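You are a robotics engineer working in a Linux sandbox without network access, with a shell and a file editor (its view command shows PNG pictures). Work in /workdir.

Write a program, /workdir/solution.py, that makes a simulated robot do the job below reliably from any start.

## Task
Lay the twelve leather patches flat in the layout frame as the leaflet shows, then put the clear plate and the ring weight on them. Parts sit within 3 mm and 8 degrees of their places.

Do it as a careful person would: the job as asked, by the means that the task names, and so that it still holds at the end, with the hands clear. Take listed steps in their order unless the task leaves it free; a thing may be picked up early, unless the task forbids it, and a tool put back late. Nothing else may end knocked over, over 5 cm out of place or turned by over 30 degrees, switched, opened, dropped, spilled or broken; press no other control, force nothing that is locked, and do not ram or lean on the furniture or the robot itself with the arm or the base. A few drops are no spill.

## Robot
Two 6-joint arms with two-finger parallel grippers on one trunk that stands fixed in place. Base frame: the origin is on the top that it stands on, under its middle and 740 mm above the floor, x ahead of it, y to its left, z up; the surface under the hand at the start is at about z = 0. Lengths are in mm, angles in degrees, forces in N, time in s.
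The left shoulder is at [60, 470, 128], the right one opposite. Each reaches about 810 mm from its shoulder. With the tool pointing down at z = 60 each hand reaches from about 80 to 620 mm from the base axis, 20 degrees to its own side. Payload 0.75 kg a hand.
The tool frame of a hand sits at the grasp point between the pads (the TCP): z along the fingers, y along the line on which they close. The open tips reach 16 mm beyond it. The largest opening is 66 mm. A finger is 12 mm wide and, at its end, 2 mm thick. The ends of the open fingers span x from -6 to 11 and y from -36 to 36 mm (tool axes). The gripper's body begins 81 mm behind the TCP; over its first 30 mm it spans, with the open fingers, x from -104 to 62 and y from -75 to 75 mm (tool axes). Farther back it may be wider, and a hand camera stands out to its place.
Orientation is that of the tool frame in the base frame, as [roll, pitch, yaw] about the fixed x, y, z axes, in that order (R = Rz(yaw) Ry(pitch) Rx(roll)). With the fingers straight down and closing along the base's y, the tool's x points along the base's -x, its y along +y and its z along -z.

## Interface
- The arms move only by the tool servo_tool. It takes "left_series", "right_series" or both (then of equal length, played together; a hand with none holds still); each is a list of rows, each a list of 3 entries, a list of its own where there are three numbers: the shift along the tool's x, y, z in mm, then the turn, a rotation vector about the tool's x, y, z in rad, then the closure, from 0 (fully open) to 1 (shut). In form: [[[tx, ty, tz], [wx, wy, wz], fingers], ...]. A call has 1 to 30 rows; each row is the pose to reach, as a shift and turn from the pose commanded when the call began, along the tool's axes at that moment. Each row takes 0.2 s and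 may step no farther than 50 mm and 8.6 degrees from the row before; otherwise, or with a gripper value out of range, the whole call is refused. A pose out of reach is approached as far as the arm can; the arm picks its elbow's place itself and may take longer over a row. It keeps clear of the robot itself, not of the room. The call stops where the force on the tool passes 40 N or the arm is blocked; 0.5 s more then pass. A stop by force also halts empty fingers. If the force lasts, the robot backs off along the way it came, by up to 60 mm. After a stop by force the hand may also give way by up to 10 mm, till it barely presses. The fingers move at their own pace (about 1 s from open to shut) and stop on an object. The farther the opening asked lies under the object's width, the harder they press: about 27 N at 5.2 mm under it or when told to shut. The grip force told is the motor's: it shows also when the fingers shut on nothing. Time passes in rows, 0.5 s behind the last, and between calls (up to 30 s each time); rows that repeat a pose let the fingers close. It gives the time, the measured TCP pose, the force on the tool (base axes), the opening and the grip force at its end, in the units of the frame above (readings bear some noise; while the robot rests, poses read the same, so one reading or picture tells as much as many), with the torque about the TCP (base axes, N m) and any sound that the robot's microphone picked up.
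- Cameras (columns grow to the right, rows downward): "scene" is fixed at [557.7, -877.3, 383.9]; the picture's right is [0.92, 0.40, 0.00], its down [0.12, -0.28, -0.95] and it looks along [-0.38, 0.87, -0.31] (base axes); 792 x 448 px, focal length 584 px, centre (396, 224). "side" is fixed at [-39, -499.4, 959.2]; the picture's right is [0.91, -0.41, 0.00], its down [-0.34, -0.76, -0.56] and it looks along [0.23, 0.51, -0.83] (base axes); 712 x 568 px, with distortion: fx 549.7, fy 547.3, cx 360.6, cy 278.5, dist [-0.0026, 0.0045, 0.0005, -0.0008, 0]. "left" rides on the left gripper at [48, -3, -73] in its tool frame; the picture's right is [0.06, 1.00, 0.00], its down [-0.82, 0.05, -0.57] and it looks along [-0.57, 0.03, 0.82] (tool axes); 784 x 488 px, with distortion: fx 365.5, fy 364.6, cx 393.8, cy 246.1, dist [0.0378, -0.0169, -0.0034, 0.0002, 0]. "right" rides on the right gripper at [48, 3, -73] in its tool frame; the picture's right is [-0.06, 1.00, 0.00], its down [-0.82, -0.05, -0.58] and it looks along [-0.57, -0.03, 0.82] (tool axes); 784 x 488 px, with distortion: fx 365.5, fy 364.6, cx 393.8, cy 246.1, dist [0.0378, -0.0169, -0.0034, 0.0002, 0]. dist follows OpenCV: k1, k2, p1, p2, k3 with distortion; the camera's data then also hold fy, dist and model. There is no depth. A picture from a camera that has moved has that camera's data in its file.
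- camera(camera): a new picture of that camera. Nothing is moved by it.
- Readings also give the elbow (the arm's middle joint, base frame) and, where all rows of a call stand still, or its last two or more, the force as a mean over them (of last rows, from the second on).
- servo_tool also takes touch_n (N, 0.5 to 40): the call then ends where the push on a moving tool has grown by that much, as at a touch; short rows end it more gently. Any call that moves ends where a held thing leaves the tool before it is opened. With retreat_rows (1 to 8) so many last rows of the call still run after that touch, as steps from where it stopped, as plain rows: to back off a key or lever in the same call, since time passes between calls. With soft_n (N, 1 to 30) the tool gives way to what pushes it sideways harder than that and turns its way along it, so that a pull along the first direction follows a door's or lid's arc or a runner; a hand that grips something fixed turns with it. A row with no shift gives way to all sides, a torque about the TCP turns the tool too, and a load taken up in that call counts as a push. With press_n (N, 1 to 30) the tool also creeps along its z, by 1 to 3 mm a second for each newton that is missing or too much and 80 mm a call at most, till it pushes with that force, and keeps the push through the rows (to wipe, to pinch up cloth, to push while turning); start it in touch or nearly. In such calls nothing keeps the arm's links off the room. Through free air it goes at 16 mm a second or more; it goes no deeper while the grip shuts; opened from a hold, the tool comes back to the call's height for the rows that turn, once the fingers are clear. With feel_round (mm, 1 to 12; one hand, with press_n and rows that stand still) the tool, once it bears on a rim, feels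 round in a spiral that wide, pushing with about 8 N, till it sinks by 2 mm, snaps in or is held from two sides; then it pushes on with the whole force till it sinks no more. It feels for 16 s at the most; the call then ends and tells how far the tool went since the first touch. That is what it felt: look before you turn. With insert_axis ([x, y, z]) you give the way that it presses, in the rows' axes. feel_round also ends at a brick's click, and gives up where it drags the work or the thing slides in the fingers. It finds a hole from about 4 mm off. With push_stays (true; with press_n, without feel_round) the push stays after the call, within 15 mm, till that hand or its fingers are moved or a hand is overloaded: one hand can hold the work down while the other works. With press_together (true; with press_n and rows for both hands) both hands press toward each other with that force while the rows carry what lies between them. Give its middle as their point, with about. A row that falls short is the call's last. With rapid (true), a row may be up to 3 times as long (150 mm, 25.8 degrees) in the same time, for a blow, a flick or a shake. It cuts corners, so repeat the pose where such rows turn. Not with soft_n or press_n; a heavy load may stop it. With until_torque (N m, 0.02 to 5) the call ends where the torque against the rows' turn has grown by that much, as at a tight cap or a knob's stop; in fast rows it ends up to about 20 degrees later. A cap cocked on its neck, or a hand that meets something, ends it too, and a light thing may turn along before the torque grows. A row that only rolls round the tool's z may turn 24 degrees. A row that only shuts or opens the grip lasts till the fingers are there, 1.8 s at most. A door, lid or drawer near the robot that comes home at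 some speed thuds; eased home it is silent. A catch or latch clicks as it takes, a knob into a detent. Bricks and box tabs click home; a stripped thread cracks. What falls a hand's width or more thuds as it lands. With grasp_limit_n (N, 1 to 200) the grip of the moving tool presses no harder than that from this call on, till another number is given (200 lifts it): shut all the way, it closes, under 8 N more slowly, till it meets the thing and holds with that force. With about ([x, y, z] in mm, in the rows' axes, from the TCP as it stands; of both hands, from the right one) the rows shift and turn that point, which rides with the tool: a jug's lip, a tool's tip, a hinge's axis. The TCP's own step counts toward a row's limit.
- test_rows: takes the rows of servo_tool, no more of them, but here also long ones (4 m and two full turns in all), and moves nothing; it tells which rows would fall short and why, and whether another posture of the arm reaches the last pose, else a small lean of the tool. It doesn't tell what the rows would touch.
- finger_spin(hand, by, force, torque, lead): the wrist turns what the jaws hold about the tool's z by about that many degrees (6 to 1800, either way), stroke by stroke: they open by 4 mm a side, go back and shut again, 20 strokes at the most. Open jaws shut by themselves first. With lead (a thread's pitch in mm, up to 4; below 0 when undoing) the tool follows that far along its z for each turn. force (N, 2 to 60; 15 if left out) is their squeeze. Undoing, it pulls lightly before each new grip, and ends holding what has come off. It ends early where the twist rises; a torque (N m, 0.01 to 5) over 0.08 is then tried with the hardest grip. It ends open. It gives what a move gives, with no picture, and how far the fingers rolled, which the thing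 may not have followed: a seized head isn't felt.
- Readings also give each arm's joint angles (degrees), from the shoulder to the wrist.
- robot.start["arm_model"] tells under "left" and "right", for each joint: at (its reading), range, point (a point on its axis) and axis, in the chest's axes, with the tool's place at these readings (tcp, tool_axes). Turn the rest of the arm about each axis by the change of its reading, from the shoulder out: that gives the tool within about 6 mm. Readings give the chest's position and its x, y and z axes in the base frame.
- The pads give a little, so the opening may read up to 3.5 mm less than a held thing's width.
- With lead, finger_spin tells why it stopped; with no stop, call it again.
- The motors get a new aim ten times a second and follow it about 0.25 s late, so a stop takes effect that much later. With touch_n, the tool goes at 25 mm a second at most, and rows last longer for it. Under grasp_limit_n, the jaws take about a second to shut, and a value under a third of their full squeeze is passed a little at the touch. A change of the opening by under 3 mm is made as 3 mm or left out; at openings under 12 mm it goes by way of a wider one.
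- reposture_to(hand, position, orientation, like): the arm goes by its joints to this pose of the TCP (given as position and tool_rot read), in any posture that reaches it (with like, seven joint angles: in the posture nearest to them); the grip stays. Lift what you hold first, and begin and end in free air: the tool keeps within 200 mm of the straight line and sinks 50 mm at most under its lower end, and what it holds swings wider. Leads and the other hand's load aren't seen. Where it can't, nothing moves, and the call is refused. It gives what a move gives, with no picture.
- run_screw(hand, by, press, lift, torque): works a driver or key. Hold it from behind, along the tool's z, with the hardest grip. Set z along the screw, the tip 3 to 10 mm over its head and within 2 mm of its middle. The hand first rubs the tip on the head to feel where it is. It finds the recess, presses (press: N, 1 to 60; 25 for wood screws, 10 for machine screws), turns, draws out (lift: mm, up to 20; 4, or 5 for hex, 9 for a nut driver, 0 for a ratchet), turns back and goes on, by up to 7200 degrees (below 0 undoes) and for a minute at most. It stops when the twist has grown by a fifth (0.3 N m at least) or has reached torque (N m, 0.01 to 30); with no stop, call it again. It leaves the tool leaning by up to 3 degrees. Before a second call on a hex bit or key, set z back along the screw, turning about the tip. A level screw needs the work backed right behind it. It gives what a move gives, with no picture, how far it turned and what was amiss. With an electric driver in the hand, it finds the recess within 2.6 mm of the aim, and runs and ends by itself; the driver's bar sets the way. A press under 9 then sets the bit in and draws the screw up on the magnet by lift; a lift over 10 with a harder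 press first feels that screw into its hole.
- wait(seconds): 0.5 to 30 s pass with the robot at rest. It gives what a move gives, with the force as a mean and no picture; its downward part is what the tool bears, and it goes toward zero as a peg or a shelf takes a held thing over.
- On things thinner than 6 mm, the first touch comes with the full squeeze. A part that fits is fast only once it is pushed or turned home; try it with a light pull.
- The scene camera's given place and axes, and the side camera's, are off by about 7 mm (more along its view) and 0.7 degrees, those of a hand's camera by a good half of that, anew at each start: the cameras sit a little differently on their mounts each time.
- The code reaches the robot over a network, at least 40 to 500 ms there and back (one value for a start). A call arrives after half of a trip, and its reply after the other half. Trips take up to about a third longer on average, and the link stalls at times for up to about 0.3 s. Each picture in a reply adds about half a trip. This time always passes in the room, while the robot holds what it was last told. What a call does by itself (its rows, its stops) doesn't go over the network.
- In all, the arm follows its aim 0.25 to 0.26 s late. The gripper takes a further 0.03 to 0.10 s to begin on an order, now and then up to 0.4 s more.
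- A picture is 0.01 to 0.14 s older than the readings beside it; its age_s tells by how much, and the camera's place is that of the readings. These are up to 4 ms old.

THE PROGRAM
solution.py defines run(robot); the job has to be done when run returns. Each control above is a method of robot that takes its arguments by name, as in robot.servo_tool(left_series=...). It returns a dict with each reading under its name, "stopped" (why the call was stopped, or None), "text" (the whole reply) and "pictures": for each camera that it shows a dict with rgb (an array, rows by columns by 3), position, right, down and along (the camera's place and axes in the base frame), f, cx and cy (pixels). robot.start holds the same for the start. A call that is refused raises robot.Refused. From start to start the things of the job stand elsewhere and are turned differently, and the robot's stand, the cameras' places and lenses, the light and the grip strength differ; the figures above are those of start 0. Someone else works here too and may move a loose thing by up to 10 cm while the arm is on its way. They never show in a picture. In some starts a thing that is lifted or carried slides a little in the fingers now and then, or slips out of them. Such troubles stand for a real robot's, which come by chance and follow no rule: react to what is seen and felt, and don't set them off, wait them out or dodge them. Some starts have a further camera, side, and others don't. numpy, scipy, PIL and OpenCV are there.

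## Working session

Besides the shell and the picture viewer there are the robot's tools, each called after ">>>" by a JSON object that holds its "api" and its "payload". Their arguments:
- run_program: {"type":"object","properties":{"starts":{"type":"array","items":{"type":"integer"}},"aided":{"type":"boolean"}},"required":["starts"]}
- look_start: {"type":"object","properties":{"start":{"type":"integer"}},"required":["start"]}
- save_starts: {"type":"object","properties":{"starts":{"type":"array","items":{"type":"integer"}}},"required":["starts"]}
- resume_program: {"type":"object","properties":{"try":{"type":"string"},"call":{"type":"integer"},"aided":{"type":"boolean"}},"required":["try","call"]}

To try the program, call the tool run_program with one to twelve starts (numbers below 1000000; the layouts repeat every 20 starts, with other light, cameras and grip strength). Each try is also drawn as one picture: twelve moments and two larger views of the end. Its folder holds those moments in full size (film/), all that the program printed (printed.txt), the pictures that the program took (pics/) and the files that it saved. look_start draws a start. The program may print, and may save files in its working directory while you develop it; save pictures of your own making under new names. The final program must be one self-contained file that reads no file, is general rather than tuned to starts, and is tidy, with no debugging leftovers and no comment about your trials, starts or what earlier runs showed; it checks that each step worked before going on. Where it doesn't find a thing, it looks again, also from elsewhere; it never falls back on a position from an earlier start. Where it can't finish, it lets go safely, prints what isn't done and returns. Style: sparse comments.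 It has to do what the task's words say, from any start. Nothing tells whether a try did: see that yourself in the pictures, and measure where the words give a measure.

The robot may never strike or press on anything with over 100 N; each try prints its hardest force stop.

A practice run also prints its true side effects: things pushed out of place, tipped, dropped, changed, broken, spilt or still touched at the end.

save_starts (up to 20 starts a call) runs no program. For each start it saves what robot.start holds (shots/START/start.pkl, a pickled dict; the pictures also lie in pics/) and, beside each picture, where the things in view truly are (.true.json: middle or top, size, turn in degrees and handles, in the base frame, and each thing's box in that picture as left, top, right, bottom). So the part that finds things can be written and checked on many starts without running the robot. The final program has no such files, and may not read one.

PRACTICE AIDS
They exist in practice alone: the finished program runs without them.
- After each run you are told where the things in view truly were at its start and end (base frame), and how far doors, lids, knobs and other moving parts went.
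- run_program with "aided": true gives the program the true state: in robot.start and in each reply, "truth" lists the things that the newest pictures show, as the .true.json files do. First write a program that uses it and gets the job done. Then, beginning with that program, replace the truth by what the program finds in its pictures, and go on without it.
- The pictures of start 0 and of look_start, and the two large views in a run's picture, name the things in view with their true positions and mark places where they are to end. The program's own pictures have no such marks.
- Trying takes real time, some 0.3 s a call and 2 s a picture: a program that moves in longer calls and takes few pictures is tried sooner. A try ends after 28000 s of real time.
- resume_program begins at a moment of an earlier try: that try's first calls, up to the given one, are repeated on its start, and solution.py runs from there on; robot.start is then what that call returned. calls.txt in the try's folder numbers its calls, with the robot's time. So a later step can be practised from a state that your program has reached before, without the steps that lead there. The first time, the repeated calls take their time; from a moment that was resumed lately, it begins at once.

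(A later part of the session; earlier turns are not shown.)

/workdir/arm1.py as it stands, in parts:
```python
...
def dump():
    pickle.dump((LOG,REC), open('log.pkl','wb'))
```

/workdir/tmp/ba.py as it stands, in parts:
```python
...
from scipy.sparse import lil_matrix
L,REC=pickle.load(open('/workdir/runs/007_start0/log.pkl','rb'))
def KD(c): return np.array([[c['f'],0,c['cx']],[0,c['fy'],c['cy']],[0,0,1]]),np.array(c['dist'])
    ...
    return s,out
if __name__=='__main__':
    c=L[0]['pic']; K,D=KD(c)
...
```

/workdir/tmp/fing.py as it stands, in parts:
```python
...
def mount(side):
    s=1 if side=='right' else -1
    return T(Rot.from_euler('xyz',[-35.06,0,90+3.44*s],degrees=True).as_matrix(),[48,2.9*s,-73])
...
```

```bash
mkdir -p /workdir/src; cd /workdir; cat > src/00_head.py <<'E'
"""Lay twelve leather patches in the layout frame, then put on the clear plate and the ring weight.

Poses are 4x4 matrices in the base frame, lengths are in mm and angles in degrees. A "shift" is six
numbers: a move, and a turn about the thing's own origin. The hand cameras find every thing by its
edges, and each sighting also calibrates the arm that made it.
"""
import cv2
import numpy as np
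from numpy.linalg import inv, norm
from scipy.spatial.transform import Rotation

RAD = np.pi / 180


class Trouble(Exception):
    """A step did not work."""


def turn(vector):
    return cv2.Rodrigues(np.asarray(vector, float) * RAD)[0]


def turn_of(R):
    return Rotation.from_matrix(R).as_rotvec() / RAD


def pose(p=(0, 0, 0), R=np.eye(3)):
    T = np.eye(4)
    T[:3, :3], T[:3, 3] = R, p
    return T


def level(p, yaw):
    return pose(p, turn([0, 0, yaw]))


def yaw_of(T):
    return np.arctan2(T[1, 0], T[0, 0]) / RAD


def tilt_of(T):
    return np.arccos(np.clip(T[2, 2], -1, 1)) / RAD


def carry(T, points):
    return np.asarray(points) @ T[:3, :3].T + T[:3, 3]


def shifted(T, shift):
    return pose(T[:3, 3] + shift[:3], turn(shift[3:]) @ T[:3, :3])


def shift_between(A, B):
    return np.r_[B[:3, 3] - A[:3, 3], turn_of(B[:3, :3] @ A[:3, :3].T)]


def raised(T, dz):
    return pose([0, 0, dz]) @ T


def unit(v):
    return v / norm(v, axis=-1, keepdims=True)


def spread(move, height, tilt, yaw):
    return np.diag(np.square([move, move, height, tilt, tilt, yaw], dtype=float))


E
cat > src/10_things.py <<'E'
# ---------------------------------------------------------------- the things, as edge models

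class Outline:
    """Edge points of a thing, each with the foot of the wall under it and that wall's facing.

    brighter is 1 where the side that the wall faces is known to be the brighter one.
    """

    def __init__(self, rows):
        rows = np.concatenate(rows)
        self.top, self.foot, self.along, self.facing = (rows[:, i:i + 3] for i in (0, 3, 6, 9))
        self.brighter = rows[:, 12]


def wall(a, b, top, foot, gap=3., skip=3., slope=0., brighter=0):
    """Outline rows of a straight wall from a to b that faces to the right of that way."""
    a, b = np.asarray(a, float), np.asarray(b, float)
    length, along = norm(b - a), unit(b - a)
    facing = np.array([along[1], -along[0]])
    steps = np.linspace(skip, length - skip, max(2, int((length - 2 * skip) / gap) + 1))
    return np.array([[*p, top, *(p + slope * facing), foot, *along, 0, *facing, 0, brighter]
                     for p in a + steps[:, None] * along])


def sides(corners):
    return list(zip(corners, np.roll(corners, -1, axis=0)))


def box(x0, x1, y0, y1):
    return np.array([[x0, y0], [x1, y0], [x1, y1], [x0, y1]], float)


def inset(corners, by):
    """The counter-clockwise polygon with each side moved inward by its own amount."""
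    normals = np.array([unit(b - a)[::-1] * [-1, 1] for a, b in sides(corners)])
    offsets = (normals * corners).sum(1) + by
    return np.array([np.linalg.solve(normals[[i - 1, i]], offsets[[i - 1, i]]) for i in range(len(corners))])


class Thing:
    """pose is None until the thing is found; slot is its place in the estimate."""
    colour = None
    smear = 2.
    pose = None
    slot = None


# The frame's x runs from its FRONT label to its back, its y to the left.
FRAME_HALF = (85., 125.)
WELL_HALF = (68., 106.2)
RIM_Z, FLOOR_Z = 16.4, 14.
RIB_TOP, RIB_SLOPE = .62, .51
PATCH_THICK = 4.4
BOARD_Z, PEDESTAL_Z = 9., 17.
LONG_RIBS = [(45.73, 60.26), (4.28, -7.36), (-58.28, -48.82)]
CROSS_RIBS = [[(-20.94, -32.05), (17.70, 29.60)], [(-25.40, -11.08), (33.05, 25.73)],
              [(-23.89, -33.11), (23.82, 7.54)], [(-27.80, -15.94), (21.57, 31.59)]]
CROSS_SPANS = [(55, 105), (0, 55), (-55, 0), (-105, -55)]
COLOURS = [("black", "grey", "brown"), ("red", "black", "grey"), ("brown", "red", "black"), ("black", "grey", "red")]
PATCH_INSET = {True: 2.2, False: 2.4}


def cell_corners(column, row):
    """Rib middles and rim faces round a cell, counter-clockwise, and which of its sides are ribs."""
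    def line(a, b):
        return np.cross([*a, 1.], [*b, 1.])
    x, y = WELL_HALF
    lengthwise = [line((-70, a), (70, b)) for a, b in [(y, y), *LONG_RIBS, (-y, -y)]]
    y0, y1 = CROSS_SPANS[column]
    crosswise = [line((a, y0), (b, y1)) for a, b in [(-x, -x), *CROSS_RIBS[column], (x, x)]]
    lines = [lengthwise[column + 1], crosswise[row + 1], lengthwise[column], crosswise[row]]
    corners = np.array([np.cross(lines[i - 1], lines[i]) for i in range(4)])
    return corners[:, :2] / corners[:, 2:], np.array([column < 3, row < 2, column > 0, row > 0])


class Patch(Thing):
    """Its origin is the middle of its underside; seat is its place in the frame."""
    height = PATCH_THICK

    def __init__(self, column, row):
        shade = COLOURS[column][row]
        self.name = "%s patch of column %d" % (shade, column + 1)
        self.colour = "neutral" if shade in ("black", "grey") else shade
        cell, self.ribbed = cell_corners(column, row)
        self.cell = inset(cell, RIB_TOP * self.ribbed)
        corners = inset(cell, [PATCH_INSET[r] for r in self.ribbed])
        moments = cv2.moments(corners.astype(np.float32))
        middle = np.array([moments["m10"], moments["m01"]]) / moments["m00"]
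        self.corners, self.seat = corners - middle, pose([*middle, FLOOR_Z])
        self.edges = Outline([wall(a, b, self.height, 0, gap=2.5) for a, b in sides(self.corners)])
        self.laid = False

    def outline(self, eye):
        return self.edges

    def hull(self):
        return np.array([[*c, z] for c in self.corners for z in (0, self.height)])


class Frame(Thing):
    name = "layout frame"
    height = RIM_Z
    corners = box(-FRAME_HALF[0], FRAME_HALF[0], -FRAME_HALF[1], FRAME_HALF[1])

    def __init__(self, patches):
        self.patches = patches
        self.rim = [wall(a, b, RIM_Z, RIM_Z, gap=4) for a, b in sides(self.corners)]
        self.rim += [wall(a, b, RIM_Z, RIM_Z, skip=2) for a, b in sides(box(-82.6, -70.5, -30, 30))]
        self.empty = [[wall(b, a, RIM_Z, FLOOR_Z, skip=5, slope=RIB_SLOPE * rib, brighter=1)
                       for (a, b), rib in zip(sides(p.cell), p.ribbed)] for p in patches]
        self.filled = [[wall(b, a, RIM_Z, RIM_Z, skip=5, brighter=-1)
                        for (a, b), rib in zip(sides(p.cell), p.ribbed) if not rib] for p in patches]

    def outline(self, eye):
        cells = [filled if p.laid else empty for p, empty, filled in zip(self.patches, self.empty, self.filled)]
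        return Outline(self.rim + sum(cells, []))


E
cat > src/20_vision.py <<'E'
# ---------------------------------------------------------------- pictures

# Colours as (log red/green, log blue/green), less the same for the wood of the table.
SHADES = {"wood": (0, 0), "rim": (.17, -.2), "neutral": (-.19, .38), "brown": (.43, -.24),
          "red": (1., .3), "rib": (1.1, .8), "blue": (-.95, .8)}


def finger_corners(opening):
    """Per finger, in the tool frame: up its outer edge, the tip's three corners, up its inner edge."""
    shape = np.array([[14.69, 14.91, -14], [8.81, 1.44, 16], [8.81, 0, 16], [-1.26, 0, 16], [-12.02, 2.95, -14]])
    return [(shape + [0, opening / 2, 0]) * [1, side, 1] for side in (1, -1)]


def chroma(rgb):
    logs = np.log(rgb + .02)
    return logs[..., ::2] - logs[..., 1:2]


def sample(image, px):
    px = px.astype(np.float32)
    return cv2.remap(image, px[..., 0], px[..., 1], cv2.INTER_LINEAR, borderMode=cv2.BORDER_REPLICATE)


class View:
    """A picture of a hand camera. free marks the pixels that neither the fingers nor their load hide."""

    def __init__(self, picture, arm):
        self.arm = arm
        self.focal = np.array([picture["f"], picture.get("fy", picture["f"])])
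        self.centre = np.array([picture["cx"], picture["cy"]])
        self.dist = picture.get("dist", np.zeros(5))
        self.rgb = cv2.GaussianBlur(picture["rgb"].astype(np.float32) / 255, (0, 0), .7)
        self.free = np.zeros(self.rgb.shape[:2], np.uint8)
        self.free[4:-4, 4:-4] = 1
        for outer, *tip, inner in finger_corners(arm.opening + 1):
            out = [0, np.sign(outer[1]), 0]
            far = [outer + np.multiply(out, 30) + [6, 0, -15], outer + np.multiply(out, 70) + [6, 0, -15]]
            rim = self.pixels(carry(inv(arm.mount), [*far[::-1], outer, *tip, inner]))
            rim = np.vstack([rim, rim[-1] + 3 * (rim[-1] - rim[-2])])
            self.hide(np.vstack([rim, [rim[0, 0], rim[-1, 1]]]))
        self.bright = np.percentile(self.rgb[::4, ::4, 1][self.free[::4, ::4] > 0], 80)
        self.rgb /= self.bright

    @property
    def camera(self):
        return self.arm.camera

    def pixels(self, points):
        xy = np.clip(points[..., :2] / np.maximum(points[..., 2:], 1), -1.5, 1.5)
        x, y = xy[..., 0], xy[..., 1]
        k1, k2, p1, p2, k3 = self.dist
        r = x * x + y * y
        radial = 1 + r * (k1 + r * (k2 + r * k3))
        bent = [x * radial + 2 * p1 * x * y + p2 * (r + 2 * x * x), y * radial + p1 * (r + 2 * y * y) + 2 * p2 * x * y]
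        return np.stack(bent, -1) * self.focal + self.centre

    def project(self, points):
        return self.pixels(carry(inv(self.camera), points))

    def hide(self, polygon, margin=4):
        polygon = [polygon.round().astype(np.int32)]
        cv2.fillPoly(self.free, polygon, 0)
        cv2.polylines(self.free, polygon, True, 0, 2 * margin + 1)

    def hide_thing(self, thing, T):
        self.hide(cv2.convexHull(self.project(carry(T, thing.hull())).astype(np.float32))[:, 0])

    def shows(self, px):
        return cv2.remap(self.free, *np.moveaxis(np.atleast_2d(px.T).T.astype(np.float32)[None], -1, 0),
                         cv2.INTER_NEAREST)[0] > 0

    def wood(self):
        return np.median(chroma(self.rgb[::4, ::4][self.free[::4, ::4] > 0]), 0)

    def shade(self, rgb, name):
        """How surely each colour is of the named shade rather than any other, from 0 to 1."""
        tone = chroma(rgb) - self.arm.wood
        far = {k: norm(tone - np.float32(v), axis=-1) for k, v in SHADES.items()}
        own = far.pop(name)
        return np.clip(.5 + (np.min(list(far.values()), 0) - own) / .2, 0, 1)

    def profiles(self, px, normal, reach, smear):
        """Colours across each edge point, in half pixels, averaged along the edge."""
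        steps = np.arange(-reach, reach + .1, .5)
        across = px[:, None] + steps[:, None] * normal[:, None]
        slides = np.linspace(-smear, smear, 2 * int(smear / 1.5) + 1)
        return sum(sample(self.rgb, across + s * (normal[:, ::-1] * [1, -1])[:, None]) for s in slides) / len(slides)


class Sighting:
    """shift: from the guess to the pose seen; info: how well each direction was seen."""

    def __init__(self, guess, shift, info, agree, count, share):
        self.pose, self.shift, self.info = shifted(guess, shift), shift, info
        self.agree, self.count, self.share = agree, count, share


def edge_scores(view, thing, T, reach):
    """For each visible edge point: its pixel, normal, place, and the likelihood of each offset."""
    eye = carry(inv(T), view.camera[:3, 3])
    edges = thing.outline(eye)
    wall_seen = ((eye - edges.foot) * edges.facing).sum(1) > 0
    points = carry(T, np.where(wall_seen[:, None], edges.foot, edges.top))
    px, top = view.project(points), view.project(carry(T, edges.top))
    normal = unit((view.project(points + edges.along @ T[:3, :3].T) - px)[:, ::-1] * [1, -1] + 1e-9)
    outward = view.project(points + edges.facing @ T[:3, :3].T) - px
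    normal *= np.where((outward * normal).sum(1) < 0, -1, 1)[:, None]
    keep = view.shows(px) & view.shows(top)
    if keep.sum() < 12:
        return None
    px, top, normal, points, brighter = (a[keep] for a in (px, top, normal, points, edges.brighter))
    crease = np.clip(((px - top) * normal).sum(1), 0, 20)
    pad = int(crease.max()) + 6
    colours = view.profiles(px, normal, reach + pad, thing.smear)
    step = np.zeros_like(colours)
    step[:, 1:-1] = colours[:, 2:] - colours[:, :-2]
    strength = np.sqrt(norm(step, axis=2))
    columns = np.arange(2 * pad, 2 * pad + 4 * reach + 1)
    inner = columns - np.round(2 * crease).astype(int)[:, None]
    outer_score = strength[:, columns]
    score = outer_score + np.where(crease[:, None] > 1.5, .6 * np.take_along_axis(strength, inner, 1), 0)
    score *= np.where(step[:, columns, 1] * brighter[:, None] < 0, .2, 1)
    if thing.colour:
        own = np.take_along_axis(view.shade(colours, thing.colour), inner - 5, 1)
        score *= .25 + .75 * own
    return px, normal, points, score, outer_score, keep.mean()


def track(view, thing, guess, doubt, reaches=(12, 4, 3)):
    """Fit the thing's edges to the picture, starting from a guess with the covariance doubt."""
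    shift, prior = np.zeros(6), inv(doubt)
    for reach in reaches:
        T = shifted(guess, shift)
        found = edge_scores(view, thing, T, reach)
        if found is None:
            return None
        px, normal, points, score, outer_score, share = found
        moves = [np.broadcast_to(axis, points.shape) for axis in np.eye(3)]
        moves += [np.cross(axis * RAD, points - T[:3, 3]) for axis in np.eye(3)]
        J = np.stack([((view.project(points + .1 * m) - px) * normal).sum(1) * 10 for m in moves], 1)
        offsets, rows = np.arange(-reach, reach + .1, .5), np.arange(len(px))
        peak = np.zeros(score.shape, bool)
        peak[:, 1:-1] = (score[:, 1:-1] >= score[:, :-2]) & (score[:, 1:-1] > score[:, 2:])
        step = np.zeros(6)
        for width in np.geomspace(reach, max(reach / 5, .7), 7):
            near = np.exp(-.5 * ((offsets - (J @ step)[:, None]) / (width + 1.5)) ** 2)
            best = np.clip(np.argmax(score * peak * near, 1), 1, len(offsets) - 2)
            a, b, c = (score[rows, best + i] for i in (-1, 0, 1))
            seen = offsets[best] + np.clip(.25 * (a - c) / np.minimum(a - 2 * b + c, -1e-6), -.5, .5)
            clear = peak[rows, best] * np.clip((b - thing.faint) / .06, 0, 1)
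            weight = clear / (1 + ((seen - J @ step) / width) ** 2) ** 2 / max(1, width / 2) ** 2
            info = J.T @ (J * weight[:, None])
            step = np.linalg.solve(info + prior, J.T @ (weight * seen) - prior @ shift)
        good = clear * (abs(seen - J @ step) < 1.1)
        shift = shift_between(guess, shifted(T, step))
    result = Sighting(guess, shift, info, good.mean(), good.sum(), share)
    result.debug = (px + normal * seen[:, None], good, seen - J @ step, b)
    return result


def search(view, thing, z, centre, radius, yaws, scales=(1,), keep=4):
    """The likeliest level poses of a thing with its foot at height z, from a top-down copy of the picture."""
    reach = int(norm(thing.corners, axis=1).max() * max(scales) / 2) + 5
    count = int(radius / 2)
    axis = np.arange(-2 * (count + reach), 2 * (count + reach) + 1.)
    ground = np.stack(np.meshgrid(axis + centre[0], axis + centre[1], [z + thing.height], indexing="ij"), -1)[:, :, 0]
    px = view.project(ground).astype(np.float32)
    flat = sample(cv2.GaussianBlur(view.rgb, (0, 0), .8), px)
    free = cv2.remap(view.free, px[..., 0], px[..., 1], cv2.INTER_NEAREST)[::2, ::2] > 0
    dx, dy = (cv2.Sobel(flat, -1, *order) / 8 for order in ((0, 1), (1, 0)))
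    layers = []
    for angle in np.arange(8) * np.pi / 8:
        c, s = np.float32(np.cos(angle)), np.float32(np.sin(angle))
        across = np.maximum(norm(dx * c + dy * s, axis=2) - norm(dy * c - dx * s, axis=2), 0)
        across = cv2.GaussianBlur(cv2.dilate(np.sqrt(np.minimum(across / thing.stark, 1)), np.ones((3, 3))), (0, 0), 1.2)
        layers.append(np.where(free, across[::2, ::2], np.float32(.35)))
    edges = thing.outline(carry(inv(pose([*centre, z])), view.camera[:3, 3]))
    pick = slice(None, None, max(1, len(edges.top) // thing.probes))
    spots, facing = edges.top[pick, :2], np.arctan2(edges.facing[pick, 1], edges.facing[pick, 0])
    if thing.colour:
        shade = np.where(free, view.shade(flat[::2, ::2], thing.colour), .5).astype(np.float32)
        layers += [shade, -shade / 2]
        outward = edges.facing[pick, :2]
        spots = np.vstack([spots, spots - 3 * outward, spots + 5 * outward])
    size = 2 * count + 1
    best, which, trials = np.full((size, size), -9, np.float32), np.zeros((size, size), int), []
    for scale in scales:
        for yaw in yaws:
            kinds = np.round((facing + yaw * RAD) * 8 / np.pi).astype(int) % 8
            kinds = np.r_[kinds, np.repeat([8, 9], len(kinds))]
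            total = np.zeros((size, size), np.float32)
            for (i, j), kind in zip(np.round(spots @ turn([0, 0, yaw])[:2, :2].T * scale / 2).astype(int) + reach, kinds):
                total += layers[kind][i:i + size, j:j + size]
            total /= len(facing)
            which[total > best] = len(trials)
            best = np.maximum(best, total)
            trials.append((scale, yaw))
    found, eye = [], view.camera[:3, 3]
    for _ in range(keep):
        i, j = np.unravel_index(best.argmax(), best.shape)
        scale, yaw = trials[which[i, j]]
        top = eye + ([centre[0] + 2 * (i - count), centre[1] + 2 * (j - count), z + thing.height] - eye) / scale
        found.append((best[i, j], level(top - [0, 0, thing.height], yaw)))
        best[max(i - 4, 0):i + 5, max(j - 4, 0):j + 5] = -9
    return found


def find_mount(pictures, arm):
    """The camera's true place on the hand, from the outline of the open fingers."""
    view = View(dict(pictures[0], rgb=np.max([p["rgb"] for p in pictures], 0)), arm)
    view.rgb = np.log(view.rgb.mean(2) + .1)
    points, along = [], []
    for (e, d, a, b, c), side in zip(finger_corners(arm.opening), (1, -1)):
        for p, q in ((e, d), (a, b), (b, c)):
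            points += [p + (q - p) * f for f in np.linspace(.12, .88, 12)]
            along += [unit(q - p) * side] * 12
    points, along = np.array(points), np.array(along)

    def outline(shift):
        T = inv(shifted(arm.mount, shift))
        px = view.pixels(carry(T, points))
        return px, unit((view.pixels(carry(T, points + along)) - px)[:, ::-1] * [-1, 1])

    def contrast(shift):
        px, normal = outline(shift)
        outside, inside = sample(view.rgb, np.array([px + 5 * normal, px - 5 * normal]))
        return np.clip(outside - inside, 0, .5).mean()

    axis = np.arange(-14, 14.1, 2)
    shift = max((np.r_[x, y, z, 0, 0, 0] for x in axis for y in axis for z in axis), key=contrast)
    view.rgb, prior = np.exp(view.rgb), inv(spread(5, 5, .3, .3))
    for reach in (10, 6, 4, 3, 3):
        px, normal = outline(shift)
        J = np.stack([((outline(shift + .01 * e)[0] - px) * normal).sum(1) * 100 for e in np.eye(6)], 1)
        grey = view.profiles(px, normal, reach + 1, 2)
        rise, rows = grey[:, 2:] - grey[:, :-2], np.arange(len(px))
        best = np.argmax(rise[:, 1:-1], 1) + 1
        a, b, c = (rise[rows, best + i] for i in (-1, 0, 1))
        seen = (best - 1) / 2 - reach + np.clip(.25 * (a - c) / np.minimum(a - 2 * b + c, -1e-6), -.5, .5)
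        step = np.zeros(6)
        for width in np.geomspace(reach, reach / 6, 5):
            weight = 4 / (1 + ((seen - J @ step) / width) ** 2) ** 2
            step = np.linalg.solve(J.T @ (J * weight[:, None]) + prior, J.T @ (weight * seen) - prior @ shift)
        shift = shift + step
    return shifted(arm.mount, shift), np.mean(abs(seen - J @ step) < .7)


E
sed -i 's/^    smear = 2\.$/    smear, faint, stark, probes = 2., .1, .04, 28/; s/^    name = "layout frame"$/    name = "layout frame"\n    probes = 180/' src/10_things.py
cat > src/30_arm.py <<'E'
# ---------------------------------------------------------------- the arms

SHOULDER = np.array([60., 470., 128.])
UPPER_ARM, FOREARM, HAND = np.array([59.55, 0, 300.]), 300., 199.8
UPPER_LEAN = np.arctan2(UPPER_ARM[0], UPPER_ARM[2])
TOOL_AXES = np.array([[0, 0, 1.], [0, 1, 0], [-1, 0, 0]])
DOWN = np.diag([-1., 1., -1.])
TIPS = np.array([3.8, 0, 16.])
FULL_OPENING = 66.
# An arm's errors: six joint offsets, six ways to flex, a shift of the camera, a move of the shoulder.
ARM_DOUBT = np.r_[[2.] * 6, [.9] * 6, [.35] * 3, [.15] * 3, [.8] * 3]


def forward(q, side):
    """The tool's pose at six joint angles; side is 1 for the left arm and -1 for the right one."""
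    R = turn([0, 0, -side * q[0]]) @ turn([0, q[1], 0])
    elbow = SHOULDER * [1, side, 1] + R @ UPPER_ARM
    R = R @ turn([0, q[2] - 90, 0])
    wrist = elbow + R[:, 0] * FOREARM
    R = R @ turn([-side * q[3], 0, 0]) @ turn([0, q[4], 0]) @ turn([-side * q[5], 0, 0])
    return pose(wrist + R[:, 0] * HAND, R @ TOOL_AXES)


def backward(T, side):
    wrist = T[:3, 3] - T[:3, 2] * HAND - SHOULDER * [1, side, 1]
    upper, out = norm(UPPER_ARM), norm(wrist[:2])
    bend = np.arccos(np.clip((wrist @ wrist - upper ** 2 - FOREARM ** 2) / (2 * upper * FOREARM), -1, 1))
    swing = np.arctan2(wrist[1], wrist[0]) / RAD
    lift = np.arctan2(out, wrist[2]) - np.arctan2(FOREARM * np.sin(bend), upper + FOREARM * np.cos(bend))
    M = (turn([0, 0, swing]) @ turn([0, (lift + bend) / RAD - 90, 0])).T @ T[:3, :3] @ TOOL_AXES.T
    rest = [lift - UPPER_LEAN, bend + UPPER_LEAN, -side * np.arctan2(M[1, 0], -M[2, 0]),
            np.arccos(np.clip(M[0, 0], -1, 1)), -side * np.arctan2(M[0, 1], M[0, 2])]
    return np.r_[-side * swing, np.array(rest) / RAD]


def joint_error(q, errors):
    upper, fore = np.sin(q[1] * RAD + UPPER_LEAN), np.sin((q[1] + q[2]) * RAD)
    hand = forward(np.r_[0, q[1:]], 1)[0, 2]
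    flex = errors[6:12] * [upper, fore, hand, fore, hand, hand]
    return errors[:6] + [0, flex[:3].sum(), flex[3:5].sum(), 0, flex[5], 0]


def true_tool(q, side, errors):
    return pose(errors[18:21]) @ forward(q + joint_error(q, errors), side)


class Estimate:
    """A Kalman filter over the errors of both arms and the poses of the things."""

    def __init__(self, things):
        self.things = things
        size = len(ARM_DOUBT)
        self.errors = np.zeros(2 * size)
        self.arm_slots = {1: slice(0, size), -1: slice(size, 2 * size)}
        for i, thing in enumerate(things):
            thing.slot = slice(2 * size + 6 * i, 2 * size + 6 * i + 6)
        self.P = np.diag(np.r_[ARM_DOUBT, ARM_DOUBT, np.ones(6 * len(things))] ** 2)

    def put(self, thing, T, doubt):
        thing.pose = T
        self.P[thing.slot], self.P[:, thing.slot] = 0, 0
        self.P[thing.slot, thing.slot] = doubt

    def loosen(self, thing, move, yaw):
        self.P[thing.slot, thing.slot] += spread(move, 0, 0, yaw)

    def effect(self, arm, point):
        """How each error of the arm shifts a point that rides with its camera."""
        H, errors, here = np.zeros((6, len(self.P))), arm.errors, pose(point)
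        local = inv(arm.camera) @ here
        for i, step in enumerate(np.eye(len(errors)) * .01):
            H[:, arm.slot.start + i] = shift_between(here, arm.camera_with(errors + step) @ local) * 100
        return H

    def expect(self, arm, thing):
        H = -self.effect(arm, thing.pose[:3, 3])
        H[:, thing.slot] = np.eye(6)
        return H, H @ self.P @ H.T + arm.unmodelled

    def learn(self, arm, thing, sighting):
        H, S = self.expect(arm, thing)
        gain = self.P @ H.T
        step = gain @ np.linalg.solve(S, shift_between(thing.pose, sighting.pose))
        self.P -= gain @ sighting.info @ inv(np.eye(6) + S @ sighting.info) @ gain.T
        self.P = (self.P + self.P.T) / 2
        self.P[arm.slot, arm.slot] += np.diag((ARM_DOUBT * .012) ** 2)
        self.errors += step[:len(self.errors)]
        for other in self.things:
            if other.pose is not None:
                other.pose = shifted(other.pose, step[other.slot])


class Arm:
    """One arm. Its poses are true ones: the readings, corrected by the estimate of its errors."""

    def __init__(self, robot, name, estimate):
        self.robot, self.name, self.estimate = robot, name, estimate
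        self.side = 1 if name == "left" else -1
        self.slot = estimate.arm_slots[self.side]
        self.read(robot.start)
        picture = robot.start["pictures"][name]
        axes = np.array([picture[k] for k in ("right", "down", "along")]).T
        self.mount = inv(forward(self.q, self.side)) @ pose(picture["position"], Rotation.from_matrix(axes).as_matrix())
        self.wood = np.zeros(2, np.float32)
        self.unmodelled = spread(.3, .3, .1, .1)
        self.aim, self.lag, self.closure = self.q.copy(), np.zeros(6), 0.

    def read(self, reply):
        R = Rotation.from_euler("xyz", reply[self.name + "_tool_rot"], degrees=True).as_matrix()
        self.q = backward(pose(reply[self.name + "_position"], R), self.side)
        self.opening = reply[self.name + "_gripper_width"]
        self.known = None

    @property
    def errors(self):
        return self.estimate.errors[self.slot]

    @property
    def tool(self):
        return true_tool(self.q, self.side, self.errors)

    def camera_with(self, errors):
        return true_tool(self.q, self.side, errors) @ shifted(self.mount, errors[12:18])

    @property
    def camera(self):
        key = (self.errors.tobytes(), self.mount.tobytes())
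        if self.known is None or self.known[0] != key:
            self.known = key, self.camera_with(self.errors)
        return self.known[1]


E
cat > tmp/core.py <<'E'
import glob,pickle,time
for _f in sorted(glob.glob('/workdir/src/[0-3]*.py')): exec(compile(open(_f).read(),_f,'exec'))
np.set_printoptions(precision=2,suppress=True,linewidth=180)
class R0:
    def __init__(s,st): s.start=st
def draw(view,*ss):
    im=np.clip(view.rgb[:,:,::-1]*170,0,255).astype(np.uint8); im[view.free==0]=im[view.free==0]//2+np.uint8([40,0,0])
    for s in ss:
        if s is None: continue
        for p,g in zip(*s.debug[:2]): cv2.circle(im,tuple((p*4).round().astype(int)),6,(0,255,0) if g>.5 else (255,0,255),-1,cv2.LINE_AA,2)
    return im
def sheet(ims,cols,sc,out='/workdir/tmp/a.jpg'):
    ims=[cv2.resize(i,None,fx=sc,fy=sc,interpolation=cv2.INTER_AREA) for i in ims]
    while len(ims)%cols: ims.append(ims[0]*0)
    cv2.imwrite(out,np.vstack([np.hstack(ims[i:i+cols]) for i in range(0,len(ims),cols)]))
E
cat > tmp/t1.py <<'E'
exec(open('/workdir/tmp/core.py').read())
X=pickle.load(open('/workdir/tmp/fing.pkl','rb'))[1]; ims=[]
for s in range(20):
    st=pickle.load(open(f'/workdir/shots/{s}/start.pkl','rb'))
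    for k,side in enumerate(('right','left')):
        P=[Patch(c,r) for c in range(4) for r in range(3)]; F=Frame(P); E=Estimate([F]+P); A=Arm(R0(st),side,E); t=time.time()
        A.mount,ok=find_mount([st['pictures'][side]],A); print(s,side,A.mount[:3,3]-[48,-2.9*A.side,-73]-X[2*s+k,:3],round(ok,2),round(time.time()-t,2),end=' ')
        v=View(st['pictures'][side],A); A.wood=v.wood()
        if side=='right' and abs(st['right_position'][1])<100:
            t=time.time(); H=search(v,F,0,(290,30),150,range(-30,31,3),(.92,.96,1,1.04,1.08),3); print(round(time.time()-t,1),end=' ')
            for sc,T in H:
                r=track(v,F,T,spread(6,8,3,3),(16,8,4,3)); print('|',round(float(sc),2),r and (round(r.agree,2),int(r.count),r.pose[:3,3]),end='')
            ims.append(draw(v,track(v,F,H[0][1],spread(6,8,3,3),(16,8,4,3))))
        print()
sheet(ims,3,.66)
E
python3 tmp/t1.py
```

```text
0 right [ 0.05 -0.   -0.03] 1.0 0.39 
0 left [-0.16  0.03 -0.17] 0.99 0.39 
1 right [ 0.01 -0.11 -0.14] 1.0 0.4 0.3 | 0.92 (np.float32(0.89), 724, array([340.77,  32.03,  -2.16]))| 0.74 (np.float32(0.47), 355, array([326.09,  31.15,  -3.15]))| 0.73 (np.float32(0.3), 236, array([348.88,  31.21,  -8.79]))
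1 left [-0.01  0.2  -0.11] 1.0 0.41 
2 right [ 0.05  0.06 -0.05] 1.0 0.39 
2 left [ 0.04  0.11 -0.07] 1.0 0.4 
3 right [ 0.03 -0.08 -0.07] 1.0 0.4 
3 left [ 0.13  0.2  -0.06] 0.99 0.4 
4 right [ 0.05 -0.04 -0.07] 1.0 0.4 0.3 | 0.76 (np.float32(0.96), 560, array([285.8 ,  72.06,  -1.11]))| 0.65 (np.float32(0.3), 212, array([326.46,  70.36,   6.26]))| 0.65 (np.float32(0.47), 287, array([301.95,  70.81,   2.34]))
4 left [ 0.06  0.13 -0.07] 1.0 0.39 
5 right [ 0.09  0.08 -0.06] 1.0 0.39 
5 left [ 0.08  0.06 -0.07] 1.0 0.4 
6 right [ 0.09 -0.01 -0.02] 1.0 0.4 
6 left [-0.04  0.17 -0.08] 1.0 0.39 
7 right [ 0.17 -0.11 -0.03] 1.0 0.39 
7 left [ 0.04  0.   -0.05] 0.99 0.4 
8 right [-0.02 -0.06 -0.1 ] 1.0 0.39 0.3 | 0.76 (np.float32(0.98), 603, array([300.77,  71.44,   4.38]))| 0.67 (np.float32(0.98), 602, array([300.77,  71.44,   4.36]))| 0.66 (np.float32(0.5), 329, array([317.53,  68.89,   7.08]))
8 left [-0.05  0.07 -0.09] 0.99 0.39 
9 right [-0.    0.1  -0.09] 1.0 0.4 0.3 | 0.88 (np.float32(0.93), 708, array([330.96,  76.71,   0.07]))| 0.73 (np.float32(0.93), 708, array([330.95,  76.7 ,   0.08]))| 0.72 (np.float32(0.93), 709, array([330.97,  76.71,   0.05]))
9 left [ 0.16  0.29 -0.06] 0.97 0.4 
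10 right [-0.03  0.12 -0.09] 1.0 0.39 
10 left [-0.02  0.01 -0.08] 0.99 0.4 
11 right [ 0.08 -0.18 -0.04] 0.99 0.39 0.3 | 0.86 (np.float32(0.9), 667, array([331.06,  64.65,  -0.28]))| 0.75 (np.float32(0.43), 351, array([341.57,  65.97,  -7.76]))| 0.71 (np.float32(0.9), 666, array([331.07,  64.66,  -0.32]))
11 left [ 0.04  0.08 -0.05] 0.99 0.39 
12 right [ 0.03  0.07 -0.06] 0.99 0.39 0.3 | 0.76 (np.float32(1.0), 598, array([284.38,  22.87,   5.11]))| 0.65 (np.float32(1.0), 598, array([284.37,  22.87,   5.13]))| 0.65 (np.float32(0.45), 275, array([289.76,  24.33,   0.83]))
12 left [-0.02 -0.3  -0.08] 1.0 0.4 
13 right [ 0.04 -0.08 -0.08] 1.0 0.4 0.3 | 0.87 (np.float32(0.9), 701, array([346.31,  51.65,   3.21]))| 0.74 (np.float32(0.9), 701, array([346.31,  51.65,   3.2 ]))| 0.72 (np.float32(0.9), 701, array([346.31,  51.65,   3.2 ]))
13 left [ 0.03  0.28 -0.08] 1.0 0.4 
14 right [ 0.02 -0.13 -0.07] 1.0 0.4 
14 left [ 0.09  0.05 -0.04] 1.0 0.39 
15 right [ 0.02  0.01 -0.07] 1.0 0.4 
15 left [ 0.05  0.07 -0.14] 1.0 0.4 
16 right [ 0.02 -0.08 -0.09] 0.97 0.39 0.3 | 0.74 (np.float32(0.99), 560, array([286.12,  57.9 ,   4.78]))| 0.66 (np.float32(0.99), 560, array([286.12,  57.9 ,   4.79]))| 0.65 (np.float32(0.4), 284, array([326.2 ,  55.6 ,  10.06]))
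16 left [ 0.03 -0.02 -0.09] 1.0 0.39 
17 right [ 0.05 -0.05 -0.08] 1.0 0.39 
17 left [-0.   -0.04 -0.09] 1.0 0.4 
18 right [ 0.09 -0.05 -0.05] 1.0 0.39 
18 left [ 0.09  0.02 -0.04] 1.0 0.39 
19 right [ 0.01 -0.02 -0.09] 1.0 0.39 
19 left [ 0.02  0.04 -0.08] 1.0 0.39 
```

View /workdir/tmp/a.jpg

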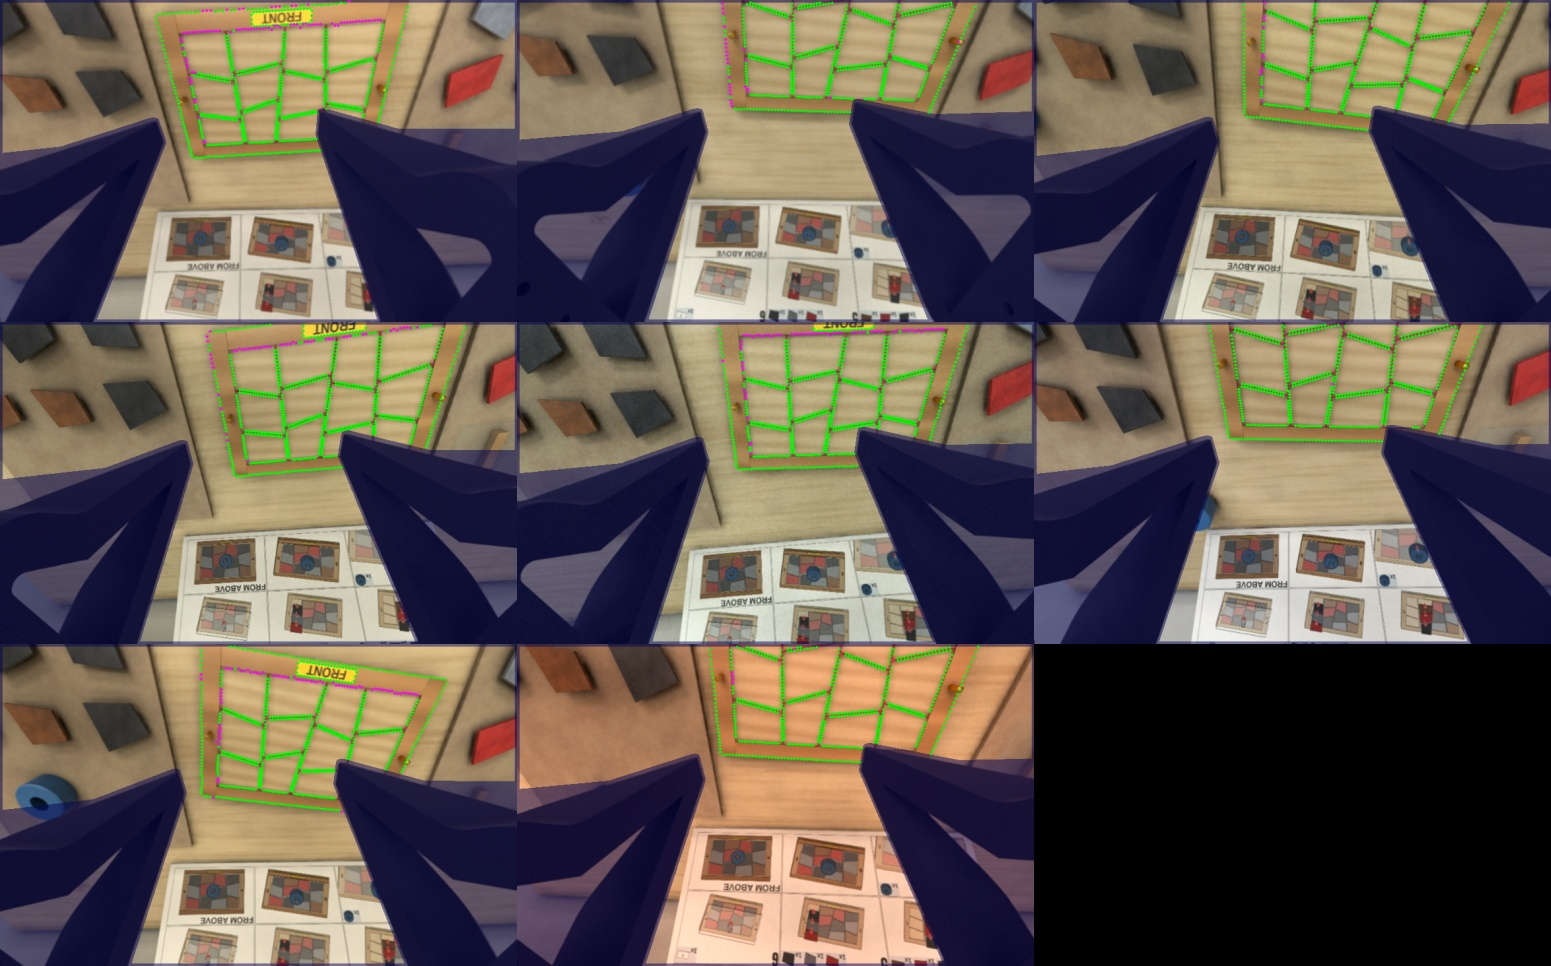

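```bash
cd /workdir; sed -i 's/result.debug = (px + normal \* seen\[:, None\], good, seen - J @ step, b)/result.debug = (px + normal * seen[:, None], good, seen - J @ step, b, points, normal)/' src/20_vision.py
cat > tmp/t2.py <<'E'
exec(open('/workdir/tmp/core.py').read())
L,REC=pickle.load(open('/workdir/runs/007_start0/log.pkl','rb')); st=pickle.load(open('/workdir/shots/0/start.pkl','rb'))
P=[Patch(c,r) for c in range(4) for r in range(3)]; F=Frame(P); E=Estimate([F]+P); ARM={s:Arm(R0(st),s,E) for s in('right','left')}
for s,A in ARM.items(): A.mount,ok=find_mount([st['pictures'][s]],A)
def view(i):
    l=L[i]; A=ARM[l['side']]; A.q=l['q']; A.known=None; A.opening=l['w']; return View(l['pic'],A)
ARM['right'].wood=view(36).wood(); ARM['left'].wood=view(79).wood(); print([a.wood for a in ARM.values()])
D=[];ims=[]
for i in list(range(0,23))+list(range(43,55))+[64,65]:
    v=view(i); A=v.arm; r=None
    if F.pose is not None:
        H,S=E.expect(A,F); r=track(v,F,F.pose,S)
    if r is None or r.agree<.7:
        print('search',r and r.agree); c=(256,-7) if F.pose is None else F.pose[:2,3]
        rs=[track(v,F,T,spread(6,8,3,3),(16,8,4,3)) for sc,T in search(v,F,0,c,110,range(-30,31,3),(.92,.96,1,1.04,1.08),3)]
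        r=max([r for r in rs if r],key=lambda r:r.agree,default=None)
        if r is None or r.agree<.7: print(i,'none'); continue
        if F.pose is None or norm(r.pose[:2,3]-F.pose[:2,3])>35: E.put(F,level([*r.pose[:2,3],0],yaw_of(r.pose)),spread(50,.1,.03,20))
        H,S=E.expect(A,F); r=track(v,F,r.pose,S*4+spread(1,1,1,1))
    d=shift_between(F.pose,r.pose); print(i,A.name,'agree %.2f n %d'%(r.agree,r.count),d,np.sqrt(np.diag(S)),F.pose[:2,3],round(yaw_of(F.pose),2))
    rel=inv(v.camera)@r.pose
    px,good,res,b,pts,nrm=r.debug; loc=carry(inv(r.pose),pts); eye=carry(inv(r.pose),v.camera[:3,3])
    ed=F.outline(eye); j=np.array([np.argmin(norm(ed.top[:,:2]-p[:2],axis=1)) for p in loc]); fac=ed.facing[j]
    pm=((v.project(pts+fac@r.pose[:3,:3].T)-v.project(pts))*nrm).sum(1); slope=((loc-eye)*fac).sum(1)/(eye[2]-loc[:,2])
    D.append(np.c_[ed.top[j],fac[:,:2],loc[:,2],res/pm,slope,res,b]); ims.append(draw(v,r))
    E.learn(A,F,r)
print(E.errors.reshape(2,-1))
D=np.vstack(D); pickle.dump(D,open('/workdir/tmp/D.pkl','wb'))
def rep(n,m):
    for w,mm in (('away',m&(D[:,7]>0)),('seen',m&(D[:,7]<0))):
        d=D[mm&(abs(D[:,8])<2.6)]
        if len(d)>20:
            from scipy.optimize import least_squares
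            x=least_squares(lambda x:d[:,6]-x[0]-x[1]*d[:,7],[0,0.],loss='cauchy',f_scale=.1).x; print(n,w,len(d),'off,dz',x,'slopes',np.percentile(d[:,7],[10,90]),'mad',np.median(abs(d[:,6]-x[0]-x[1]*d[:,7])).round(2),'b',np.median(d[:,9]).round(2))
for n,k,val in (('out front',0,-85),('out back',0,85),('out left',1,125),('out right',1,-125),('in front',0,-WELL_HALF[0]),('in back',0,WELL_HALF[0]),('in left',1,WELL_HALF[1]),('in right',1,-WELL_HALF[1]),('lab0',0,-82.6),('lab1',0,-70.5),('labl',1,30),('labr',1,-30)): rep(n,abs(D[:,k]-val)<.01)
rep('rib',(abs(D[:,0])<67)&(abs(D[:,1])<105))
sheet(ims[:12],3,.66)
if __name__=='__main__': pass
E
python3 tmp/t2.py
```

```text
[array([ 0.18, -0.32], dtype=float32), array([ 0.16, -0.33], dtype=float32)]
search None
0 right agree 1.00 n 763 [ 0.   -0.    2.92  2.04 -0.47  0.01] [54.41 53.43 23.22  3.5   2.47 20.2 ] [254.72   3.57] 3.38
1 right agree 0.99 n 714 [-0.73 -0.25  0.5  -0.11 -0.07  0.19] [0.69 1.21 0.73 0.22 0.21 0.18] [251.71  -8.58] 3.33
search 0.15853927
2 right agree 0.97 n 353 [-0.   -0.01 -0.57 -0.26 -0.22 -0.  ] [51.58 50.23  2.13  0.57  0.19 20.11] [189.54  17.03] 5.2
3 right agree 0.96 n 413 [-0.45 -0.2  -0.27 -0.02  0.05 -0.07] [0.88 0.59 0.95 0.19 0.14 0.15] [190.51  18.65] 4.21
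4 right agree 0.94 n 425 [ 0.22  0.13  0.29  0.01 -0.03 -0.06] [0.65 0.62 0.68 0.15 0.13 0.13] [190.92  17.57] 4.31
5 right agree 0.96 n 294 [ 0.24 -0.37 -0.14  0.    0.02 -0.04] [0.46 0.46 0.48 0.13 0.12 0.12] [191.05  17.83] 4.22
6 right agree 0.99 n 196 [-0.24 -0.14 -0.03 -0.06 -0.03  0.03] [0.56 0.51 0.61 0.13 0.12 0.12] [190.68  17.6 ] 4.2
7 right agree 1.00 n 98 [-0.29 -0.34 -0.27 -0.04  0.05 -0.02] [0.49 0.5  0.48 0.13 0.12 0.12] [190.65  17.66] 4.15
8 right agree 0.91 n 352 [ 0.06  0.42  0.22  0.24  0.19 -0.01] [0.84 0.83 0.56 0.23 0.22 0.12] [190.71  17.65] 4.07
9 right agree 0.97 n 277 [ 0.12  0.09  0.26  0.04 -0.05 -0.12] [0.46 0.43 0.48 0.13 0.13 0.12] [190.26  17.44] 4.1
10 right agree 0.91 n 266 [ 0.02  0.09 -0.07  0.04  0.   -0.01] [0.57 0.53 0.49 0.15 0.14 0.12] [190.17  17.48] 4.09
11 right agree 0.95 n 418 [-0.09 -0.16  0.04  0.03 -0.04 -0.05] [0.5  0.48 0.47 0.15 0.15 0.12] [190.14  17.49] 4.09
12 right agree 0.94 n 567 [ 0.11  0.2   0.05  0.02  0.11 -0.04] [0.48 0.46 0.51 0.14 0.13 0.12] [190.2   17.35] 4.08
13 right agree 0.91 n 565 [ 0.68  1.14  0.83  0.22 -0.13  0.06] [0.71 1.22 0.97 0.21 0.16 0.12] [190.37  17.23] 4.06
14 right agree 0.97 n 546 [ 0.36  0.29 -0.5  -0.13  0.01 -0.02] [0.67 0.8  0.91 0.18 0.15 0.13] [190.63  17.36] 4.11
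15 right agree 0.99 n 501 [-0.01  0.41  0.02  0.    0.12 -0.01] [0.49 0.47 0.5  0.12 0.12 0.12] [190.7   17.34] 4.09
16 right agree 0.92 n 570 [-0.07  0.17  0.46 -0.02 -0.05 -0.06] [0.47 0.53 0.52 0.12 0.12 0.12] [190.89  17.21] 4.05
17 right agree 0.88 n 246 [-0.47  0.17  0.16  0.06 -0.04 -0.03] [0.48 0.54 0.6  0.13 0.11 0.12] [191.02  17.07] 4.01
18 right agree 0.98 n 379 [-0.52 -0.11  0.25  0.03 -0.03  0.05] [0.51 0.49 0.7  0.15 0.12 0.12] [190.83  17.13] 3.98
19 right agree 0.99 n 724 [ 0.32 -0.52 -0.88 -0.12  0.06 -0.08] [0.58 0.5  0.55 0.13 0.13 0.12] [190.7   17.29] 3.97
20 right agree 0.97 n 767 [ 0.18  0.06 -0.77 -0.03  0.08 -0.03] [0.6  0.48 0.78 0.13 0.14 0.12] [190.56  17.09] 3.96
21 right agree 0.97 n 311 [-0.21 -0.14  0.4   0.03 -0.03  0.07] [0.53 0.48 0.66 0.13 0.12 0.12] [190.5   17.23] 3.99
22 right agree 0.95 n 294 [ 0.    0.01 -0.02  0.07  0.04  0.13] [0.45 0.42 0.48 0.12 0.12 0.12] [190.58  17.15] 3.99
search 0.3778697
43 left agree 0.99 n 765 [15.57 -5.56  2.86 -1.05 -0.59 -4.03] [23.73 18.42 20.86  3.52  2.43  3.15] [190.57  17.11] 4.0
44 left agree 0.97 n 542 [-0.04  0.83  0.15  0.   -0.13 -0.13] [0.52 1.25 0.69 0.17 0.21 0.17] [204.62  13.37] 2.35
45 left agree 0.98 n 498 [-0.82 -1.9   0.76 -0.   -0.04 -0.22] [0.75 1.46 2.18 0.37 0.18 0.19] [206.19  12.88] 2.16
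46 left agree 0.95 n 457 [ 0.13 -0.37  0.58  0.06  0.09 -0.09] [0.51 0.5  0.85 0.17 0.14 0.13] [203.83  13.16] 2.44
47 left agree 0.99 n 414 [-0.01  0.41 -0.33  0.09  0.02  0.06] [0.54 0.49 0.67 0.15 0.13 0.12] [203.56  12.99] 2.47
48 left agree 0.96 n 351 [-0.1  -0.01 -0.12  0.11  0.07 -0.04] [0.44 0.44 0.46 0.13 0.12 0.12] [203.42  13.08] 2.48
49 left agree 0.91 n 266 [ 0.23  0.01 -0.3   0.   -0.01  0.02] [0.52 0.5  0.59 0.13 0.12 0.12] [203.4   13.03] 2.49
50 left agree 0.96 n 153 [-0.21  0.52 -0.65  0.07  0.07 -0.05] [0.46 0.46 0.46 0.12 0.12 0.12] [203.61  13.06] 2.46
51 left agree 0.94 n 359 [ 0.17 -0.5   0.13 -0.08 -0.13  0.12] [0.84 0.81 0.53 0.22 0.23 0.12] [203.37  13.09] 2.49
52 left agree 0.94 n 288 [-0.09  0.39  0.24  0.07 -0.04 -0.09] [0.45 0.42 0.47 0.13 0.12 0.12] [203.22  13.1 ] 2.51
53 left agree 0.97 n 354 [ 0.06 -0.3  -0.01 -0.01  0.05  0.07] [0.56 0.53 0.46 0.14 0.14 0.12] [203.24  13.12] 2.5
54 left agree 0.96 n 530 [ 0.02  0.25 -0.19 -0.02  0.08 -0.  ] [0.49 0.48 0.46 0.15 0.14 0.12] [203.32  13.11] 2.5
64 left agree 0.91 n 376 [-0.03 -0.49  0.25 -0.12 -0.02 -0.11] [0.46 0.47 0.47 0.12 0.12 0.12] [203.3   13.14] 2.5
65 left agree 0.86 n 341 [-0.    0.13  0.16 -0.04  0.04 -0.1 ] [0.44 0.42 0.46 0.12 0.12 0.12] [203.14  13.17] 2.52
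[[-0.3   0.25  0.5   0.8  -0.04  2.69  0.18  0.12  0.18 -0.42  0.56 -0.16  0.06  0.12  0.17  0.1  -0.23 -0.03 -0.02  0.4  -0.49]
 [-0.49  0.71  0.29  0.21  0.92  2.66  0.14 -0.66 -0.04  0.07  0.14 -0.14 -0.14 -0.11  0.12 -0.1  -0.05  0.03  0.02 -0.4  -0.52]]
out front away 319 off,dz [ 0.14 -0.27] slopes [0.21 0.82] mad 0.08 b 0.26
out front seen 81 off,dz [0.22 0.79] slopes [-0.21 -0.17] mad 0.08 b 0.3
out back away 1539 off,dz [ 0.02 -0.04] slopes [0.24 1.11] mad 0.08 b 0.4
out left away 305 off,dz [-0.05  0.26] slopes [0.54 1.99] mad 0.14 b 0.31
out right away 550 off,dz [ 0.07 -0.07] slopes [0.12 1.12] mad 0.07 b 0.32
out right seen 120 off,dz [0.24 0.17] slopes [-1.29 -0.95] mad 0.06 b 0.44
in front away 86 off,dz [ 0.7  -1.42] slopes [0.31 0.35] mad 0.16 b 0.19
in front seen 404 off,dz [0.3 0.4] slopes [-0.89 -0.14] mad 0.08 b 0.5
in back seen 1458 off,dz [-0.    0.03] slopes [-0.96 -0.12] mad 0.08 b 0.61
in left seen 343 off,dz [ 0.05 -0.06] slopes [-1.81 -0.43] mad 0.1 b 0.73
in right away 172 off,dz [0.12 0.07] slopes [0.09 1.39] mad 0.08 b 0.28
in right seen 541 off,dz [0.07 0.1 ] slopes [-0.95 -0.14] mad 0.05 b 0.78
lab0 away 125 off,dz [0.06 0.29] slopes [0.2 1. ] mad 0.05 b 0.44
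lab0 seen 25 off,dz [-0.41 -1.62] slopes [-0.23 -0.19] mad 0.02 b 0.44
lab1 away 26 off,dz [ 0.56 -1.53] slopes [0.29 0.33] mad 0.03 b 0.52
lab1 seen 153 off,dz [-0.08  0.26] slopes [-0.93 -0.15] mad 0.04 b 0.51
labl away 53 off,dz [-0.03  0.15] slopes [0.17 1.92] mad 0.12 b 0.43
labr away 59 off,dz [ 0.17 -0.25] slopes [0.14 1.06] mad 0.08 b 0.43
rib away 5117 off,dz [ 0.2  -0.49] slopes [0.05 0.85] mad 0.12 b 0.45
rib seen 4997 off,dz [-0.07 -0.12] slopes [-0.84 -0.05] mad 0.13 b 0.59
```

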